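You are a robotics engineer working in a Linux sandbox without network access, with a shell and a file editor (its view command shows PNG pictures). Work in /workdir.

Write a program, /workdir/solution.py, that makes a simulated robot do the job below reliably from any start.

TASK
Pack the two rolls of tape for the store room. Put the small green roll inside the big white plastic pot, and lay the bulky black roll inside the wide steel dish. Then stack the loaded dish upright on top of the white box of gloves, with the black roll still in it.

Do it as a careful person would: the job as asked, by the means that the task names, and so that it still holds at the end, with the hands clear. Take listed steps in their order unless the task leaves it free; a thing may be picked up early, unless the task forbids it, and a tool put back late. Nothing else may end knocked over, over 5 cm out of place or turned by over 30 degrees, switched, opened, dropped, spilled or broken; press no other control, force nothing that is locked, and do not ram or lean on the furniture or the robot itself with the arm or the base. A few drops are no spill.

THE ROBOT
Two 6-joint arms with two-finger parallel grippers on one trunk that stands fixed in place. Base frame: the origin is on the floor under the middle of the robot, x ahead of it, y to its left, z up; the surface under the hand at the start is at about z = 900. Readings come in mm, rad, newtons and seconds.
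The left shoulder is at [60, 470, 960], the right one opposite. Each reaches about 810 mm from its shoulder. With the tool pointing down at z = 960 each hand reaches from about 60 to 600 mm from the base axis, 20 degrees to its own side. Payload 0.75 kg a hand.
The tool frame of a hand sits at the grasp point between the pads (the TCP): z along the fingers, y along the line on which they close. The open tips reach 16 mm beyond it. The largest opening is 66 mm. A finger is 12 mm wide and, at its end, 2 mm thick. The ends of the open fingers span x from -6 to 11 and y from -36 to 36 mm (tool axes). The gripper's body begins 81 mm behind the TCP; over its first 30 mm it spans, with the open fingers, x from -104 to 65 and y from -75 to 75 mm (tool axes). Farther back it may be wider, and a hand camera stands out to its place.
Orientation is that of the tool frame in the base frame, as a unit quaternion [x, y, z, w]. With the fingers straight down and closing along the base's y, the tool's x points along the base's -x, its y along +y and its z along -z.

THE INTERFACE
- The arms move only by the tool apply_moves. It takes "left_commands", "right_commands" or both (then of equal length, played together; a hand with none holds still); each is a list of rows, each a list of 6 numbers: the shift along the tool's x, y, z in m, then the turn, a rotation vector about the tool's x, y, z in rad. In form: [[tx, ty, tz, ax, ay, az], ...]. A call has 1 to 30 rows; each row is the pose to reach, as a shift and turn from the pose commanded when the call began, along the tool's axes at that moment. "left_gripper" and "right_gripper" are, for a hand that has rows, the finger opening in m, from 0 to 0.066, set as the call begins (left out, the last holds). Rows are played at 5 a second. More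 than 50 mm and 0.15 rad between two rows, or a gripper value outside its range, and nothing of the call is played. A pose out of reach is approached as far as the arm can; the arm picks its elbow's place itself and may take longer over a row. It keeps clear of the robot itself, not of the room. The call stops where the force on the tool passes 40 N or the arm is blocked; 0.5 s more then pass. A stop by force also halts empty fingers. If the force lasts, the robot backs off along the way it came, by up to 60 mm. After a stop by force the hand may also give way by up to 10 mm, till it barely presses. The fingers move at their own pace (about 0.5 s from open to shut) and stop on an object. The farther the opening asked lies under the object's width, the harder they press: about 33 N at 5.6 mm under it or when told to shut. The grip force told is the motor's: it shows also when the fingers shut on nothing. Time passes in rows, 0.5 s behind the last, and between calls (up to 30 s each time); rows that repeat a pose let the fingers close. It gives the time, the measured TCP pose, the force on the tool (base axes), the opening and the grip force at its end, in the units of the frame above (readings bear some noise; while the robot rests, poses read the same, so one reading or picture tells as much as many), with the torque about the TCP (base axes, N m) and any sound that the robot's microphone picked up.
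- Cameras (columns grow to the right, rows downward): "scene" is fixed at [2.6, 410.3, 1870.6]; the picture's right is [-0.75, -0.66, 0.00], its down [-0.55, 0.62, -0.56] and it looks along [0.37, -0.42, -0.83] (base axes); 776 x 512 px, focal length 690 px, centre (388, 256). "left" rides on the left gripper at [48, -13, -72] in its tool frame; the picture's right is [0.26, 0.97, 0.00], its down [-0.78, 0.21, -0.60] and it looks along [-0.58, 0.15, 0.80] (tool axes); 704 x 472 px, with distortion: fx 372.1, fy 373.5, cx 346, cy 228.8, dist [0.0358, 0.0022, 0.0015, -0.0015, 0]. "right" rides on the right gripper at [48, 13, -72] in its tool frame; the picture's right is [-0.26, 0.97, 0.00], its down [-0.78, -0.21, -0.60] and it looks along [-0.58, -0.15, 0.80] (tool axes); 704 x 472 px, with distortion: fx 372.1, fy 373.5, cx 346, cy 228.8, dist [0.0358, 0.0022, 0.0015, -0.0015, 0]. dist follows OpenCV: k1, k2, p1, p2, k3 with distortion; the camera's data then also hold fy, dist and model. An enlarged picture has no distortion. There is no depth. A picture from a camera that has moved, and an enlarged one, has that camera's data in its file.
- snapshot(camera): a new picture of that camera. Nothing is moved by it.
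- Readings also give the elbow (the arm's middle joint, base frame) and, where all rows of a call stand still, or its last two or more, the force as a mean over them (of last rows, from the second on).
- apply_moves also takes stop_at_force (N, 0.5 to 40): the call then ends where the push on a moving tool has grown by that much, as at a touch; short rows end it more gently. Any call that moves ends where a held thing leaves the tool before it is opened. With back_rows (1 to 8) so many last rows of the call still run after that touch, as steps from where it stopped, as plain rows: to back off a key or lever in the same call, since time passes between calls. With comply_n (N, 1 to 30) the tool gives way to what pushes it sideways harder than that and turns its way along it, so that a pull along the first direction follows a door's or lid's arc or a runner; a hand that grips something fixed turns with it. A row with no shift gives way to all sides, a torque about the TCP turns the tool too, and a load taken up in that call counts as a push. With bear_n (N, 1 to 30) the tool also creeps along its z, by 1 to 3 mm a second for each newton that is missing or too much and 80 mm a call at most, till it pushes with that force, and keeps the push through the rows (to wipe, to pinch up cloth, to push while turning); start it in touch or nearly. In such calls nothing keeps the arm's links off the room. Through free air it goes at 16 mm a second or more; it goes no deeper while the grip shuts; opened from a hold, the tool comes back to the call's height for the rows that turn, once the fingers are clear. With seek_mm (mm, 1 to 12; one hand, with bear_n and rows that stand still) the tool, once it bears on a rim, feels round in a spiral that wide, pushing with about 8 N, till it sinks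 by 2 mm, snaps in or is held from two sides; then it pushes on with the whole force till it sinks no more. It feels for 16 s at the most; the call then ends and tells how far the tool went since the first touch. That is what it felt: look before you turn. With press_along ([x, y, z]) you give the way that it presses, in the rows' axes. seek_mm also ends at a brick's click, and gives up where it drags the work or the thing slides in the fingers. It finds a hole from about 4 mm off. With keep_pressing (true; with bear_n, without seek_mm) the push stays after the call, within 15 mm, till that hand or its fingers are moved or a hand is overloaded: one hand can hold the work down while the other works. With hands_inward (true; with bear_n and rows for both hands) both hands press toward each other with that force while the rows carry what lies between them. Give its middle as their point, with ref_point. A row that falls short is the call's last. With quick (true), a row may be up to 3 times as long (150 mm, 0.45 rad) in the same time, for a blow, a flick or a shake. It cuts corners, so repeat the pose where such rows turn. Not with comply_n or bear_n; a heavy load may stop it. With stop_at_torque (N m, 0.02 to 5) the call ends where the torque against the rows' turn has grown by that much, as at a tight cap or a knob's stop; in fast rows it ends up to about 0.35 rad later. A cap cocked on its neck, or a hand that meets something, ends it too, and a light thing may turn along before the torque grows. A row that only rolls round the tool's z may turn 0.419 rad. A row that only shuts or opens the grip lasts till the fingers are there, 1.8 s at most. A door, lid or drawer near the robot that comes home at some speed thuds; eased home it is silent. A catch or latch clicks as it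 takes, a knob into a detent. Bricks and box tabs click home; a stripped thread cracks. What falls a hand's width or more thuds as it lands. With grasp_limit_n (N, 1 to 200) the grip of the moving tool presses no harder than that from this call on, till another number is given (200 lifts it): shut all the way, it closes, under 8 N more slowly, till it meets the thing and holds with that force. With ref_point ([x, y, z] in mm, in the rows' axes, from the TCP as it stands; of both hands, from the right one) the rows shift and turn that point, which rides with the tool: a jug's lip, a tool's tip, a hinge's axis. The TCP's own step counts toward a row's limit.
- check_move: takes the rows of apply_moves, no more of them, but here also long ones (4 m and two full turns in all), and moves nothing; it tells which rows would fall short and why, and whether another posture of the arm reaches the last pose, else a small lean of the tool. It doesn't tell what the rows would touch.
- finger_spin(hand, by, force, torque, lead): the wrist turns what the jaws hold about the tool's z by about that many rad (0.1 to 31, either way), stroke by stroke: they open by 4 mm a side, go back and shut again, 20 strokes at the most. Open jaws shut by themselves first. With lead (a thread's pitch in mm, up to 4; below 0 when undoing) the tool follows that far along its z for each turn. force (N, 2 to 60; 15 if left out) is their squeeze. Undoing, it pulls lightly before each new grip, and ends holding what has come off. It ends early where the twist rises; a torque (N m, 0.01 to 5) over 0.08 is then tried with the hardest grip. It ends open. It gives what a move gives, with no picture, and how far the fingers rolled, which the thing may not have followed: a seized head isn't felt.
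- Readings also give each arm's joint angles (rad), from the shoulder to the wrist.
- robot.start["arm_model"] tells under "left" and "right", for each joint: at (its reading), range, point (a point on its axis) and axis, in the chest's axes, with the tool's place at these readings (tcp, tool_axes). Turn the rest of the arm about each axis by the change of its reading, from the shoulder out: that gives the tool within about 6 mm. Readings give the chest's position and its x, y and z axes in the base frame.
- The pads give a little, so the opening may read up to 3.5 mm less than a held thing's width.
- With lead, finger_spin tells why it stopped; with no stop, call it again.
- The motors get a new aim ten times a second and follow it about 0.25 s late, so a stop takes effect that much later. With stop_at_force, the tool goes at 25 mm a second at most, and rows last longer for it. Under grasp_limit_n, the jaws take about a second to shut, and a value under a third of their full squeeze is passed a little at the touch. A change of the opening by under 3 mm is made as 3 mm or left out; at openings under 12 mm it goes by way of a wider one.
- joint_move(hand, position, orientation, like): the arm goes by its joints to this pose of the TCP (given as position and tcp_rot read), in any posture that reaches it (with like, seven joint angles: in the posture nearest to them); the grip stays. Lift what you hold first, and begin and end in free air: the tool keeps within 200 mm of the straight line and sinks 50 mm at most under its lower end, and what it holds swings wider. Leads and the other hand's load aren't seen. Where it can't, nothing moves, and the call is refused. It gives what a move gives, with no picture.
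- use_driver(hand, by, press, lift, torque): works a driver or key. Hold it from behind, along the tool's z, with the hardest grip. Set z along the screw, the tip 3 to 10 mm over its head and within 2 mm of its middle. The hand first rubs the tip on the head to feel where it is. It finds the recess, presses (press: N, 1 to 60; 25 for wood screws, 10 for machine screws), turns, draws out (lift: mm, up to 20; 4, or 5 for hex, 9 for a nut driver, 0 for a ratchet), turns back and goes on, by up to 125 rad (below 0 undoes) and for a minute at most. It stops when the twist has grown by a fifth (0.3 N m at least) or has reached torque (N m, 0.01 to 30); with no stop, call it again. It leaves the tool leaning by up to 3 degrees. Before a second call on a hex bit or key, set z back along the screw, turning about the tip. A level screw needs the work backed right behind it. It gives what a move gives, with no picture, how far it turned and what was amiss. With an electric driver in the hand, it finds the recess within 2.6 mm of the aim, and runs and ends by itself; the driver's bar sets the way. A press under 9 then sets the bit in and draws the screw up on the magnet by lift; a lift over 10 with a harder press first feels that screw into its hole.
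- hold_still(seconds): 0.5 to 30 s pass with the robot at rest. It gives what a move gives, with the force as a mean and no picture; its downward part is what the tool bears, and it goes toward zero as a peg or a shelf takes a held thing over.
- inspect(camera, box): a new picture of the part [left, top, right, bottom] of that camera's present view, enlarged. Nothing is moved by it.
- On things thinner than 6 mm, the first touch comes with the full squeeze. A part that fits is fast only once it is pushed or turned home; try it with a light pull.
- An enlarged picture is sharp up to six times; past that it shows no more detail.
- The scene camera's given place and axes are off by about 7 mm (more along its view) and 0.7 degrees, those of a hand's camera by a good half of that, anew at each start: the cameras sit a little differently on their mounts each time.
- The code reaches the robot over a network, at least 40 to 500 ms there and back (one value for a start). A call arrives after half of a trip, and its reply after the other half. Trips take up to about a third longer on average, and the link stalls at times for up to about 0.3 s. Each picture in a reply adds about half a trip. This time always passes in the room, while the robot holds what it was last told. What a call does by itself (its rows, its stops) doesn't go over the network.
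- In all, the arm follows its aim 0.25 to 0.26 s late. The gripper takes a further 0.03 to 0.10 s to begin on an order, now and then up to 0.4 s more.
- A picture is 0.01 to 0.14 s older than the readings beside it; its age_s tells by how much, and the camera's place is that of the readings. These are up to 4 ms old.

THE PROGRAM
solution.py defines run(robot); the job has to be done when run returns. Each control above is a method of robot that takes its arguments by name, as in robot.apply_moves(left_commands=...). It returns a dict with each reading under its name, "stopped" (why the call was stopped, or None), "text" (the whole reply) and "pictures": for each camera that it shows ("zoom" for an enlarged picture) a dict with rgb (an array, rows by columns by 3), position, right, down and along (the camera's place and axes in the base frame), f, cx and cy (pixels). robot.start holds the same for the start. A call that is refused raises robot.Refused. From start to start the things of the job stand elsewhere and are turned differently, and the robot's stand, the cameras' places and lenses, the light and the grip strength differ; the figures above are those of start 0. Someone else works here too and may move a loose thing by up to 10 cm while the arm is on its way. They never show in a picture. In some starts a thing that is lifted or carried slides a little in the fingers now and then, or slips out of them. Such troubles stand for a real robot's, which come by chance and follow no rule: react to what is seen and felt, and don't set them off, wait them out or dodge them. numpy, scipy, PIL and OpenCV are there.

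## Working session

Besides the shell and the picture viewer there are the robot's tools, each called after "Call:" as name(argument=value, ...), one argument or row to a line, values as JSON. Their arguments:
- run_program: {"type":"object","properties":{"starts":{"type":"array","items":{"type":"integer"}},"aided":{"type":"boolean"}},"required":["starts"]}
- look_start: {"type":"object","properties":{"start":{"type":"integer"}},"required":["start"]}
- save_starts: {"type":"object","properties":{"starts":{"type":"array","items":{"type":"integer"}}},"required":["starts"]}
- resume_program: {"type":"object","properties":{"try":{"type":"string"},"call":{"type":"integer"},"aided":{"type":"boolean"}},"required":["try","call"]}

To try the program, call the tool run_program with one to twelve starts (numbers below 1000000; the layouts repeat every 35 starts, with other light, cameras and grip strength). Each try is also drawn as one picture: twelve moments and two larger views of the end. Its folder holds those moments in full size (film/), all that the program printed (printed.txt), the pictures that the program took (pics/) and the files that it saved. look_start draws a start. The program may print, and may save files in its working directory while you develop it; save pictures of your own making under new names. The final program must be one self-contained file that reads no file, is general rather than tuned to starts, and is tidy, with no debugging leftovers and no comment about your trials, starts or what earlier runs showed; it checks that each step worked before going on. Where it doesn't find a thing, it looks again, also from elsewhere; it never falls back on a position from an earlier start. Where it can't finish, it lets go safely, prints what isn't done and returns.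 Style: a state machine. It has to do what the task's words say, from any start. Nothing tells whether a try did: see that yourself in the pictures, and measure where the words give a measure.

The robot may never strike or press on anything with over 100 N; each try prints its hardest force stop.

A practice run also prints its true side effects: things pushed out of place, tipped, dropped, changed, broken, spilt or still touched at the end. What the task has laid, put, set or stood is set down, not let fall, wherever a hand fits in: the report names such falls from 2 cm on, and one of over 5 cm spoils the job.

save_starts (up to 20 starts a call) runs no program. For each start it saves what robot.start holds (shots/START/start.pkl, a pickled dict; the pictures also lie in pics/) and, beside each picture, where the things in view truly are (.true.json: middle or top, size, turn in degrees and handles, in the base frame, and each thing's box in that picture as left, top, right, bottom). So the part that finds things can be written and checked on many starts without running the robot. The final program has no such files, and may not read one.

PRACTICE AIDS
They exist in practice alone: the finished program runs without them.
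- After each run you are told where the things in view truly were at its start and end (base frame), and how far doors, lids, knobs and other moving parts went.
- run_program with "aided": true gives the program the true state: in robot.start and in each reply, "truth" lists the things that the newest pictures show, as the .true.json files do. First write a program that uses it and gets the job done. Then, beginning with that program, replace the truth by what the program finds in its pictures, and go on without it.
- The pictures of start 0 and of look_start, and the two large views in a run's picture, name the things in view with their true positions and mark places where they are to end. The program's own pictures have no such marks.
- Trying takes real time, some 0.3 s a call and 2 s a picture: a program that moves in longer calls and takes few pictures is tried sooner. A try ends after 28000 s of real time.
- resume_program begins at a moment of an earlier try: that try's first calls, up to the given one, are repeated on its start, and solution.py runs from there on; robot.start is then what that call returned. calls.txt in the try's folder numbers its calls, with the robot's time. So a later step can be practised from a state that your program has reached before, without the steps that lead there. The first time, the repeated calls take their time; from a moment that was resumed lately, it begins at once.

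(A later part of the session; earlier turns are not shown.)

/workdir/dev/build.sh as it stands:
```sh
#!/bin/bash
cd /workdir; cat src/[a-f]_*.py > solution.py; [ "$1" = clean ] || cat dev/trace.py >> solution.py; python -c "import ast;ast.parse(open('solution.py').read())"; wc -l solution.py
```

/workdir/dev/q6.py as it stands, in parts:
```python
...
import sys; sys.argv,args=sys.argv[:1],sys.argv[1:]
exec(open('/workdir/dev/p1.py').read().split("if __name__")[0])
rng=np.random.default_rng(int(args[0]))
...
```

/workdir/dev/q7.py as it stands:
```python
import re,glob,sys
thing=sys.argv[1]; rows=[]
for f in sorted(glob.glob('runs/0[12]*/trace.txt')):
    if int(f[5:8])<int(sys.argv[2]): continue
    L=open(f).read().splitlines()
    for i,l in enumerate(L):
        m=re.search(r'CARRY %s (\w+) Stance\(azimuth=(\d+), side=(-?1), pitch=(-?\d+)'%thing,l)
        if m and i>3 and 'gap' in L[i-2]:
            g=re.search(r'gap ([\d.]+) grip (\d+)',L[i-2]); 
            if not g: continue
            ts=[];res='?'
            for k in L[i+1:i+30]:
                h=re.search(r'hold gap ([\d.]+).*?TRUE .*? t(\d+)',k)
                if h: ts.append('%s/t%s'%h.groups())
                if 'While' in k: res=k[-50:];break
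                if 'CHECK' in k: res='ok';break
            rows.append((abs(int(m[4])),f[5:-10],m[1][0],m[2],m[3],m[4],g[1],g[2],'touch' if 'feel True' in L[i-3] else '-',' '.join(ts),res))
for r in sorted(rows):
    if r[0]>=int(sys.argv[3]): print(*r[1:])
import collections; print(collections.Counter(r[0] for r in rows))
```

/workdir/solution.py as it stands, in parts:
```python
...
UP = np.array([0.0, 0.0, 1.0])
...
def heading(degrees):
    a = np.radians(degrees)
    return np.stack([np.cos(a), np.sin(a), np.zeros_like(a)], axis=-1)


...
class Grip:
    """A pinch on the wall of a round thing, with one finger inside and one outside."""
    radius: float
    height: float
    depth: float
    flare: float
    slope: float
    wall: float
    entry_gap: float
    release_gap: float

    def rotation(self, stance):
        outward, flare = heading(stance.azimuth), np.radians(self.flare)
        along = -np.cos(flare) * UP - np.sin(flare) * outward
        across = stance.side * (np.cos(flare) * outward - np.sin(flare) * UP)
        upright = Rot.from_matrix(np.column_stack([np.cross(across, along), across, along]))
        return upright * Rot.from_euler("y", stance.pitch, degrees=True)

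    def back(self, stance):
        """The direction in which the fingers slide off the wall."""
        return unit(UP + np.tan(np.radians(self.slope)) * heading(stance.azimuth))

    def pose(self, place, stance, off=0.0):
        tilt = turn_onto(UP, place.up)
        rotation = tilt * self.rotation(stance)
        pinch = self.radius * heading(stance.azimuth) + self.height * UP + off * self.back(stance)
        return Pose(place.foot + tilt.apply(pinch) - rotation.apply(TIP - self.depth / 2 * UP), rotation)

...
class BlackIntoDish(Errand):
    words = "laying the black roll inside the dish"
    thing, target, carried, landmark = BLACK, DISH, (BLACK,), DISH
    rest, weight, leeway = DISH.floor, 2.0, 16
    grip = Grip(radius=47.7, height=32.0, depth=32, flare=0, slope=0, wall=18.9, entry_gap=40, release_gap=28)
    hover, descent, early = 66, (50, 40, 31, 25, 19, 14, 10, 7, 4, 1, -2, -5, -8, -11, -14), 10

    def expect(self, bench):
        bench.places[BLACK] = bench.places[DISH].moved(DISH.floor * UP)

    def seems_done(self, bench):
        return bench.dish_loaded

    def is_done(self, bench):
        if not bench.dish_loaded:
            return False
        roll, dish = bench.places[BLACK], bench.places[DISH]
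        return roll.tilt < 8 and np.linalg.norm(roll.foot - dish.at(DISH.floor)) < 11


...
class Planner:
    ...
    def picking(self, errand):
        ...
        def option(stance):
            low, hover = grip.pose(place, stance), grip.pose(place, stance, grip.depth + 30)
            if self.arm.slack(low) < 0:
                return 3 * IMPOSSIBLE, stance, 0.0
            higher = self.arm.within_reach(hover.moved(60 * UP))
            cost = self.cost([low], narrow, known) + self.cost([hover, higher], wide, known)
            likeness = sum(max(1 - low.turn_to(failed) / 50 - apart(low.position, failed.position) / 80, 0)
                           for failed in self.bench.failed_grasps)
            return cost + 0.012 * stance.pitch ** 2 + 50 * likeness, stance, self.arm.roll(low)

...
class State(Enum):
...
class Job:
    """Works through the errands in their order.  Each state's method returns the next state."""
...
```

```bash
cd /workdir; python dev/q7.py "dish" 15 0 | cut -c1-150; python dev/q7.py "black roll" 15 12 | head -17
```

```text
015_start1 l 90 1 0 4.4 29 - 4.6/t3 4.6/t2 3.7/t8 ok
016_start34 l 165 -1 0 3.9 33 - 3.9/t8 3.9/t5 3.6/t3 ok
019_start49 l 120 -1 0 3.1 33 - 2.7/t7 2.7/t4 2.3/t2 ok
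019_start65 l 165 -1 0 3.1 33 - 2.4/t8 2.4/t5 2.4/t2 ok
019_start66 l 150 -1 0 3.9 33 - 3.9/t5 3.9/t4 3.9/t1 ok
020_start1506 l 135 1 0 3.5 22 - 3.8/t2 3.8/t1 2.7/t1 ok
022_start1506 l 120 1 0 4.1 22 - 4.3/t4 4.3/t5 2.4/t3 ok
025_start3010 l 165 -1 0 4.0 33 - 4.0/t4 4.0/t1 3.8/t0 ok
018_start41 l 150 -1 -12 2.3 32 - 2.6/t5 2.6/t5 2.3/t1 ok
018_start57 l 135 -1 12 2.4 33 - 2.4/t8 2.4/t7 ves: the box of gloves is not seen under the hand.
019_start46 l 120 -1 12 2.5 26 - 3.0/t6 3.0/t4 2.5/t3 ok
019_start55 l 150 -1 -12 3.7 23 - 4.1/t4 4.1/t4 3.6/t1 ok
020_start1910 l 150 -1 -12 3.2 22 - 3.5/t4 3.5/t4 3.0/t2 ok
025_start3035 l 150 1 12 3.3 29 - 3.8/t2 3.8/t0 3.1/t0 ok
015_start10 r 225 -1 -24 4.0 33 - 3.2/t8 3.2/t6 2.5/t10 ok
016_start5 r 150 -1 24 2.5 33 - 2.5/t3 2.6/t2 2.4/t2 ok
017_start52 l 75 -1 24 2.9 23 -   tool; the commanded pose is now the measured one.
017_start52 l 75 -1 24 2.9 23 - 3.4/t5 4.1/t2 2.4/t3 ok
018_start60 l 90 -1 24 3.1 33 - 3.4/t3 3.4/t2 2.8/t1 ok
019_start48 r 210 -1 24 2.6 28 - 2.6/t7 2.6/t6 2.3/t3 ok
019_start54 r 210 -1 24 2.5 24 -   tool; the commanded pose is now the measured one.
019_start54 r 210 -1 24 2.7 24 - 3.3/t2 3.3/t2 2.5/t2 ok
019_start58 r 195 -1 24 3.3 33 - 3.6/t2 3.6/t2 3.0/t0 ok
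019_start61 r 255 -1 -24 4.2 34 - 4.2/t3 4.2/t3 3.8/t0 ok
019_start62 r 195 -1 24 4.8 25 - 3.9/t3 3.9/t3 3.1/t2 ok
020_start1102 l 75 -1 24 3.7 26 - 3.1/t4 4.0/t3 2.4/t3 ok
020_start1203 r 210 -1 24 2.4 34 -   tool; the commanded pose is now the measured one.
020_start1203 r 210 -1 24 2.5 33 - 2.5/t6 2.5/t4 2.4/t3 ok
020_start1405 r 210 -1 24 2.9 26 - 3.1/t6 3.1/t5 2.6/t3 ok
025_start3015 r 210 -1 24 3.1 30 - 3.4/t6 3.4/t4 2.9/t5 ok
025_start3020 r 210 -1 24 3.4 26 - 3.4/t7 3.4/t5 2.7/t4 ok
025_start3029 r 210 -1 24 2.4 29 - 3.0/t5 3.0/t2 2.4/t2 ok
025_start3033 r 195 -1 24 5.3 25 - 5.8/t2 5.8/t3 4.3/t3 ok
015_start9 l 120 1 -36 4.1 33 - 3.7/t2 3.7/t2 3.4/t3 ok
016_start12 l 165 -1 -36 3.1 22 - 3.8/t2 3.8/t1 2.7/t1 ok
017_start51 l 210 1 36 3.1 28 - 3.1/t6 3.1/t9 3.1/t6 ok
017_start53 l 90 -1 36 5.4 33 - 5.0/t3 5.4/t3 4.3/t3 ok
017_start56 l 150 -1 -36 3.7 26 - 3.3/t9 3.3/t7 2.9/t6 ok
017_start59 l 165 -1 -36 4.3 33 - 4.7/t3 4.7/t2 3.9/t3 ok
017_start63 l 195 -1 -36 3.3 29 - 4.1/t2 4.1/t1 3.0/t4 ok
018_start51 l 120 -1 36 5.4 28 - 6.1/t3 6.1/t4 5.1/t4 ok
018_start57 l 120 1 -36 2.8 33 - 2.8/t7 2.8/t4 2.4/t2 ok
018_start64 l 195 -1 -36 3.6 32 - 4.0/t4 4.0/t2 3.2/t1 ok
018_start68 l 195 -1 -36 3.0 33 - 3.3/t5 3.3/t3 3.0/t3 ok
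019_start50 l 180 -1 -36 5.0 21 - 6.0/t5 6.0/t3 4.1/t8 ok
020_start1001 l 165 -1 -36 5.8 24 - 6.1/t5 6.1/t3 5.0/t1 ok
020_start1304 l 195 -1 -36 2.9 31 - 3.2/t6 3.2/t6 2.8/t5 ok
020_start1708 l 195 -1 -36 3.3 33 - 3.6/t4 3.6/t6 3.0/t5 ok
020_start1809 l 180 -1 -36 3.4 23 - 3.6/t1 3.6/t1 2.9/t0 ok
020_start2011 l 90 -1 36 4.8 22 - 5.6/t4 5.6/t4 4.5/t1 ok
020_start2112 l 165 -1 -36 4.2 33 - 4.4/t2 4.5/t0 3.9/t1 ok
025_start3025 l 180 -1 -36 4.9 32 - 4.5/t7 4.5/t6 4.2/t6 ok
025_start3032 l 120 1 -36 2.9 33 - 3.2/t3 3.2/t1 2.9/t1 ok
015_start32 r 195 1 -46 3.0 34 - 3.0/t5 3.0/t3 2.3/t9 ok
016_start8 l 240 -1 -46 3.2 33 - 3.6/t6 3.6/t7 3.2/t5 ok
016_start8 l 240 -1 -46 3.2 34 - 3.4/t6 ves: the box of gloves is not seen under the hand.
020_start1304 r 195 1 -46 3.9 31 -   tool; the commanded pose is now the measured one.
020_start1607 r 195 1 -46 2.9 28 - 3.5/t4 3.5/t2 2.8/t3 ok
Counter({36: 20, 24: 19, 0: 8, 12: 6, 46: 5})
015_start32 r 0 1 12 17.9 33 - 17.1/t8 17.1/t7 17.1/t3 ok
016_start12 r 150 -1 12 19.3 22 - 18.3/t20 18.3/t19 17.2/t0  roll has not come to rest at the height expected.
016_start12 r 45 -1 12 20.8 22 - 19.7/t6 19.7/t6 19.7/t5 ok
017_start51 r 0 1 12 20.4 28 - 20.4/t3 ide the dish: the dish is not seen under the hand.
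017_start51 r 0 1 12 20.7 28 - 20.4/t4 20.4/t2 20.4/t1 ok
017_start59 r 0 1 12 19.9 33 - 19.5/t3 19.5/t0 19.5/t1 ok
017_start63 r 0 1 12 20.4 29 - 19.6/t6 19.6/t5 19.6/t5 ok
017_start63 r 90 1 -12 19.2 29 -  ck roll inside the dish: the dish is out of reach.
018_start51 r 165 -1 12 18.0 28 - 18.0/t2 18.0/t1 18.0/t1 ok
019_start49 r 180 -1 12 19.1 32 - 19.1/t3 19.1/t2 18.7/t1 ok
020_start1506 r 180 -1 12 17.8 22 - 17.8/t2 17.8/t1 17.8/t1 ok
020_start1708 r 165 -1 12 19.1 33 - 19.1/t2 18.8/t1 18.8/t1 ok
020_start1809 r 180 -1 12 19.9 23 - 19.7/t1 19.7/t2 19.7/t0 ok
020_start2011 r 165 -1 12 18.2 22 - 18.2/t2 17.9/t0 18.2/t1 ok
020_start2112 r 240 1 12 18.7 33 - 18.6/t3 18.6/t2 18.6/t2 ok
022_start1506 r 180 -1 12 18.1 22 - 18.1/t3 18.1/t1 18.1/t2 ok
025_start3010 r 180 -1 12 20.2 33 - 19.9/t3 19.9/t2 19.9/t2 ok
```

```bash
cd /workdir; python - <<'E'
import sys; sys.path.insert(0,'/workdir/dev'); from sub import *
sub(P,'''    release_gap: float

''','''    release_gap: float
    shallowing: float = 0.0

    def shallows(self, stance):
        """How much less deep a leaning finger goes, since its broad side would wedge in a narrow bore."""
        return min(self.shallowing * max(stance.pitch, -0.3 * stance.pitch), 10)

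''')
sub(P,'''        pinch = self.radius * heading(stance.azimuth) + self.height * UP + off * self.back(stance)
''','''        pinch = self.radius * heading(stance.azimuth) + self.height * UP + (off + self.shallows(stance)) * self.back(stance)
''')
sub(P,"entry_gap=40, release_gap=28)","entry_gap=40, release_gap=28,\n                shallowing=0.3)")
sub(P,"-5, -8, -11, -14), 10","-5, -8, -11, -14), 17")
sub(P,"return cost + 0.012 * stance.pitch ** 2 + 50 * likeness, stance","return cost + 0.012 * stance.pitch ** 2 + grip.shallows(stance) + 50 * likeness, stance")
E
cat > dev/inj_black.py <<'E'

_oi=Job.__init__
def _init(self,robot):
    _oi(self,robot); self.done.add(self.errands[0])
Job.__init__=_init
_oc=Job.check
def _chk(self):
    r=_oc(self); return State.FINISH if r is State.SURVEY else r
Job.check=_chk
Grip.shallows_cost=0
E
dev/build.sh; cat dev/inj_black.py >> solution.py
```

```text
1955 solution.py
```

Call:
run_program(
  starts=[3035,60,57,3032,8],
  aided=true,
)

```text
start 3035: the program ran to its end; ended at 102 s after 70 calls; force stops 0; side effects: none; picture: runs/026_start3035/film.png
truly, at the start (base frame, mm): insulating tape middle [642.0, 291.0, 909.0], turned -143.0 degrees; waste water pot middle [417.0, 314.0, 965.0], turned 105.0 degrees; duct tape middle [418.0, -268.0, 924.0], turned -52.0 degrees; parts dish top [372.0, 46.0, 914.0], turned 105.0 degrees; steel parts dish middle [372.0, 46.0, 921.0], turned 105.0 degrees; box of nitrile gloves middle [581.0, 112.0, 933.0], turned -96.0 degrees; beaker middle [600.0, 450.0, 947.0], turned -90.0 degrees; coarse filter middle [615.0, -405.0, 950.0], turned -99.0 degrees; absolute filter middle [595.0, -310.0, 950.0], turned -86.0 degrees; salt pot middle [620.0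, 560.0, 930.0], turned -90.0 degrees; weighing dish middle [580.0, 665.0, 912.0], turned -90.0 degrees
truly, at the end (base frame, mm): insulating tape middle [642.0, 291.0, 909.0], turned -143.0 degrees; waste water pot middle [417.0, 314.0, 965.0], turned 105.0 degrees; duct tape middle [384.0, 35.0, 938.0], turned -22.0 degrees; parts dish top [379.0, 37.0, 914.0], turned 106.0 degrees; steel parts dish middle [379.0, 37.0, 921.0], turned 106.0 degrees; box of nitrile gloves middle [581.0, 112.0, 933.0], turned -96.0 degrees; coarse filter middle [615.0, -405.0, 950.0], turned -99.0 degrees; absolute filter middle [595.0, -310.0, 950.0], turned -86.0 degrees; weighing dish middle [580.0, 665.0, 912.0], turned -90.0 degrees; spare jar middle [480.0, 900.0, 939.0], turned -90.0 degrees
truly, parts that move: top drawer slides from 0 (shut) to 475 (open) mm: 0 at the start, 0 to 0 on the way, 0 at the end; generator switch turns from -12 (shut) to 12 (open) degrees: -12 at the start, -12 to -12 on the way, -12 at the end; fan speed dial turns from -120 (shut) to 120 (open) degrees: -120 at the start, -120 to -120 on the way, -120 at the end; fan switch turns from -12 (shut) to 12 (open) degrees: -12 at the start, -12 to -12 on the way, -12 at the end; second drawer slides from 0 (shut) to 475 (open) mm: 0 at the start, 0 to 0 on the way, 0 at the end
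Not done: stacking the loaded dish on the box of gloves.

start 60: the program ran to its end; ended at 80 s after 56 calls; force stops 0; side effects: none; picture: runs/026_start60/film.png
truly, at the start (base frame, mm): insulating tape middle [642.0, 291.0, 909.0], turned -143.0 degrees; waste water pot middle [417.0, 314.0, 965.0], turned 105.0 degrees; duct tape middle [418.0, -268.0, 924.0], turned -52.0 degrees; parts dish top [372.0, 46.0, 914.0], turned 105.0 degrees; steel parts dish middle [372.0, 46.0, 921.0], turned 105.0 degrees; box of nitrile gloves middle [581.0, 112.0, 933.0], turned -96.0 degrees; coarse filter middle [615.0, -405.0, 950.0], turned -99.0 degrees; absolute filter middle [595.0, -310.0, 950.0], turned -86.0 degrees
truly, at the end (base frame, mm): insulating tape middle [642.0, 291.0, 909.0], turned -143.0 degrees; waste water pot middle [417.0, 314.0, 965.0], turned 105.0 degrees; duct tape middle [380.0, 42.0, 938.0], turned -40.0 degrees; parts dish top [377.0, 43.0, 914.0], turned 101.0 degrees; steel parts dish middle [377.0, 43.0, 921.0], turned 101.0 degrees; box of nitrile gloves middle [581.0, 112.0, 933.0], turned -96.0 degrees; beaker middle [600.0, 450.0, 947.0], turned -90.0 degrees; coarse filter middle [615.0, -405.0, 950.0], turned -99.0 degrees; absolute filter middle [595.0, -310.0, 950.0], turned -86.0 degrees; salt pot middle [620.0, 560.0, 930.0], turned -90.0 degrees; weighing dish middle [580.0, 665.0, 912.0], turned -90.0 degrees
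truly, parts that move: top drawer slides from 0 (shut) to 475 (open) mm: 0 at the start, 0 to 0 on the way, 0 at the end; generator switch turns from -12 (shut) to 12 (open) degrees: -12 at the start, -12 to -12 on the way, -12 at the end; fan speed dial turns from -120 (shut) to 120 (open) degrees: -120 at the start, -120 to -120 on the way, -120 at the end; fan switch turns from -12 (shut) to 12 (open) degrees: -12 at the start, -12 to -12 on the way, -12 at the end; second drawer slides from 0 (shut) to 475 (open) mm: 0 at the start, 0 to 0 on the way, 0 at the end
Not done: stacking the loaded dish on the box of gloves.

start 57: the program ran to its end; ended at 82 s after 54 calls; force stops 0; side effects: none; picture: runs/026_start57/film.png
truly, at the start (base frame, mm): insulating tape middle [549.0, 310.0, 909.0], turned -9.0 degrees; waste water pot middle [417.0, 169.0, 965.0], turned 167.0 degrees; duct tape middle [438.0, -355.0, 924.0], turned 17.0 degrees; parts dish top [406.0, -19.0, 914.0], turned 111.0 degrees; steel parts dish middle [406.0, -19.0, 921.0], turned 111.0 degrees; box of nitrile gloves middle [590.0, 70.0, 933.0], turned -90.0 degrees; beaker middle [600.0, 400.0, 947.0], turned -90.0 degrees; absolute filter middle [595.0, -360.0, 950.0], turned -86.0 degrees; coarse filter middle [615.0, -455.0, 950.0], turned -99.0 degrees; salt pot middle [620.0, 510.0, 930.0], turned -90.0 degrees; weighing dish middle [580.0, 615.0, 912.0], turned -90.0 degrees; clogged filter middle [620.0, -270.0, 950.0], turned -77.0 degrees
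truly, at the end (base frame, mm): insulating tape middle [549.0, 310.0, 909.0], turned -9.0 degrees; waste water pot middle [417.0, 169.0, 965.0], turned 167.0 degrees; duct tape middle [408.0, -20.0, 938.0], turned 44.0 degrees; parts dish top [406.0, -19.0, 914.0], turned 110.0 degrees; steel parts dish middle [406.0, -19.0, 921.0], turned 110.0 degrees; box of nitrile gloves middle [590.0, 70.0, 933.0], turned -90.0 degrees; coarse filter middle [615.0, -455.0, 950.0], turned -99.0 degrees; absolute filter middle [595.0, -360.0, 950.0], turned -86.0 degrees; spare jar middle [480.0, 850.0, 939.0], turned -90.0 degrees; weighing dish middle [580.0, 615.0, 912.0], turned -90.0 degrees; clogged filter middle [620.0, -270.0, 950.0], turned -77.0 degrees
truly, parts that move: top drawer slides from 0 (shut) to 475 (open) mm: 0 at the start, 0 to 0 on the way, 0 at the end; generator switch turns from -12 (shut) to 12 (open) degrees: -12 at the start, -12 to -12 on the way, -12 at the end; fan switch turns from -12 (shut) to 12 (open) degrees: -12 at the start, -12 to -12 on the way, -12 at the end; fan speed dial turns from -120 (shut) to 120 (open) degrees: -120 at the start, -120 to -120 on the way, -120 at the end; second drawer slides from 0 (shut) to 475 (open) mm: 0 at the start, 0 to 0 on the way, 0 at the end
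Not done: stacking the loaded dish on the box of gloves.

start 3032: the program ran to its end; ended at 83 s after 62 calls; force stops 0; side effects: none; picture: runs/026_start3032/film.png
truly, at the start (base frame, mm): insulating tape middle [549.0, 310.0, 909.0], turned -9.0 degrees; waste water pot middle [417.0, 169.0, 965.0], turned 167.0 degrees; duct tape middle [438.0, -355.0, 924.0], turned 17.0 degrees; parts dish top [406.0, -19.0, 914.0], turned 111.0 degrees; steel parts dish middle [406.0, -19.0, 921.0], turned 111.0 degrees; box of nitrile gloves middle [590.0, 70.0, 933.0], turned -90.0 degrees; beaker middle [600.0, 400.0, 947.0], turned -90.0 degrees; absolute filter middle [595.0, -360.0, 950.0], turned -86.0 degrees; coarse filter middle [615.0, -455.0, 950.0], turned -99.0 degrees; salt pot middle [620.0, 510.0, 930.0], turned -90.0 degrees; weighing dish middle [580.0, 615.0, 912.0], turned -90.0 degrees; clogged filter middle [620.0, -270.0, 950.0], turned -77.0 degrees
truly, at the end (base frame, mm): insulating tape middle [549.0, 310.0, 909.0], turned -9.0 degrees; waste water pot middle [417.0, 169.0, 965.0], turned 167.0 degrees; duct tape middle [406.0, -16.0, 938.0], turned 50.0 degrees; steel parts dish middle [406.0, -19.0, 921.0], turned 111.0 degrees; box of nitrile gloves middle [590.0, 70.0, 933.0], turned -90.0 degrees; beaker middle [600.0, 400.0, 947.0], turned -90.0 degrees; salt pot middle [620.0, 510.0, 930.0], turned -90.0 degrees; weighing dish middle [580.0, 615.0, 912.0], turned -90.0 degrees
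truly, parts that move: top drawer slides from 0 (shut) to 475 (open) mm: 0 at the start, 0 to 0 on the way, 0 at the end; generator switch turns from -12 (shut) to 12 (open) degrees: -12 at the start, -12 to -12 on the way, -12 at the end; fan speed dial turns from -120 (shut) to 120 (open) degrees: -120 at the start, -120 to -120 on the way, -120 at the end; fan switch turns from -12 (shut) to 12 (open) degrees: -12 at the start, -12 to -12 on the way, -12 at the end; second drawer slides from 0 (shut) to 475 (open) mm: 0 at the start, 0 to 0 on the way, 0 at the end
Not done: stacking the loaded dish on the box of gloves.

start 8: the program ran to its end; ended at 74 s after 54 calls; force stops 0; side effects: none; picture: runs/026_start8/film.png
truly, at the start (base frame, mm): insulating tape middle [613.0, 255.0, 909.0], turned 115.0 degrees; waste water pot middle [391.0, 271.0, 965.0], turned 44.0 degrees; duct tape middle [377.0, -301.0, 924.0], turned -14.0 degrees; parts dish top [416.0, 56.0, 914.0], turned 176.0 degrees; steel parts dish middle [416.0, 56.0, 921.0], turned 176.0 degrees; box of nitrile gloves middle [640.0, 70.0, 933.0], turned -90.0 degrees; absolute filter middle [645.0, -360.0, 950.0], turned -86.0 degrees; beaker middle [650.0, 400.0, 947.0], turned -90.0 degrees; coarse filter middle [665.0, -455.0, 950.0], turned -99.0 degrees; weighing dish middle [630.0, 615.0, 912.0], turned -90.0 degrees; salt pot middle [670.0, 510.0, 930.0], turned -90.0 degrees
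truly, at the end (base frame, mm): insulating tape middle [613.0, 255.0, 909.0], turned 115.0 degrees; waste water pot middle [391.0, 271.0, 965.0], turned 44.0 degrees; duct tape middle [419.0, 54.0, 938.0], turned 16.0 degrees; parts dish top [416.0, 56.0, 914.0], turned 176.0 degrees; steel parts dish middle [416.0, 56.0, 921.0], turned 176.0 degrees; box of nitrile gloves middle [640.0, 70.0, 933.0], turned -90.0 degrees; absolute filter middle [645.0, -360.0, 950.0], turned -86.0 degrees; coarse filter middle [665.0, -455.0, 950.0], turned -99.0 degrees
truly, parts that move: top drawer slides from 0 (shut) to 475 (open) mm: 0 at the start, 0 to 0 on the way, 0 at the end; fan speed dial turns from -120 (shut) to 120 (open) degrees: -120 at the start, -120 to -120 on the way, -120 at the end; second drawer slides from 0 (shut) to 475 (open) mm: 0 at the start, 0 to 0 on the way, 0 at the end; generator switch turns from -12 (shut) to 12 (open) degrees: -12 at the start, -12 to -12 on the way, -12 at the end; fan switch turns from -12 (shut) to 12 (open) degrees: -12 at the start, -12 to -12 on the way, -12 at the end; generator head turns from 0 (shut) to 100 (open) degrees: -0 at the start, -0 to -0 on the way, -0 at the end
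Not done: stacking the loaded dish on the box of gloves.
```

```bash
cd /workdir; python dev/q7.py "black roll" 26 0; grep -h -E "feel|While" runs/026_*/trace.txt | cut -c1-220
```

```text
026_start3032 r 135 1 -24 20.2 33 - 19.8/t2 19.8/t2 19.8/t2 ok
026_start57 r 255 -1 -24 20.4 32 - 20.0/t4 20.0/t2 20.0/t3 ok
026_start3035 r 270 -1 -36 21.9 29 - 21.6/t2 21.6/t1 21.6/t1 ok
026_start60 r 270 -1 -36 24.6 33 - 18.8/t11 18.8/t10 18.5/t11 ok
026_start8 r 270 -1 -46 22.0 33 - 20.9/t3 20.9/t3 20.7/t3 ok
Counter({24: 2, 36: 2, 46: 1})
   feel False 970:8.2/8 961:-1.4/7 942:-1.4/5 935:1.6/8 xy [ 0.4 -0.9]
   feel True 1001:1.6/5 991:1.8/6 982:2.4/6 976:-1.8/5 970:0.4/5 965:0.5/5 961:-0.2/6 958:-0.3/4 955:-0.8/6 952:0.9/5 949:2.5/10 949:1.4/13 946:4.1/8 946:4.0/13 xy [-0.7  1.1]
   feel False 975:5.3/4 966:6.4/5 947:-0.6/6 940:0.0/6 xy [-0.4  0.8]
   feel True 1002:7.0/1 992:3.4/-3 983:11.2/3 977:3.5/1 971:3.4/3 966:0.6/5 962:2.0/4 959:-0.7/4 956:0.6/4 953:2.8/10 953:1.6/3 950:4.4/10 950:4.2/13 xy [-1.4  1.7]
   feel False 969:-0.0/8 960:-0.0/7 941:1.0/9 934:0.1/8 xy [0.8 0.8]
   feel True 1000:2.1/6 990:-1.6/5 981:5.3/5 975:-0.1/4 969:-0.4/1 964:0.3/5 960:0.5/4 957:-0.0/6 954:-2.2/-2 951:-0.5/5 948:2.3/11 948:1.8/13 xy [1.5 0.6]
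   feel False 964:0.8/5 955:4.6/11 955:-5.5/5 936:-0.2/6 929:0.2/7 xy [0.1 0.1]
   feel True 1003:2.6/1 993:-1.9/-0 984:4.7/0 978:7.2/-6 972:10.0/-3 967:4.3/4 963:0.7/4 960:0.6/0 957:1.0/5 954:1.9/7 951:3.7/10 951:3.3/8 xy [-1.5  2. ]
   feel False 975:-0.4/8 966:1.1/7 947:-0.5/6 940:0.9/8 xy [ 0.4 -0.5]
   feel True 1008:4.3/4 998:0.2/5 989:0.7/4 983:-1.4/3 977:1.7/5 972:-0.9/1 968:0.2/2 965:0.2/2 962:0.7/3 959:0.7/6 956:3.8/9 956:3.6/8 xy [1.2 0.7]
```

```bash
cd /workdir && dev/build.sh && wc -l solution.py src/*.py && ls dev && ls runs | tail -8
```

```text
1955 solution.py
  1955 solution.py
    60 src/a_head.py
   572 src/b_vision.py
   266 src/c_arm.py
   193 src/d_bench.py
   364 src/e_plan.py
   413 src/f_job.py
  3823 total
b1.py
base.py
build.sh
c1.py
c2.py
c3.py
campose.pkl
e1.py
e2.py
e3.py
e4.py
e5.py
g1.py
g2.py
g3.py
g4.py
inj_black.py
inj_pot.py
lib.py
mont.py
p1.py
p2.py
pic.py
picn.py
q1.py
q2.py
q3.py
q4.py
q5.py
q6.py
q7.py
r1.py
src_017
src_020
src_020b
sub.py
sum.py
t1.py
t2.py
t3.py
t4.py
t5.py
tab.py
trace.py
025_start3032
025_start3033
025_start3035
026_start3032
026_start3035
026_start57
026_start60
026_start8
```

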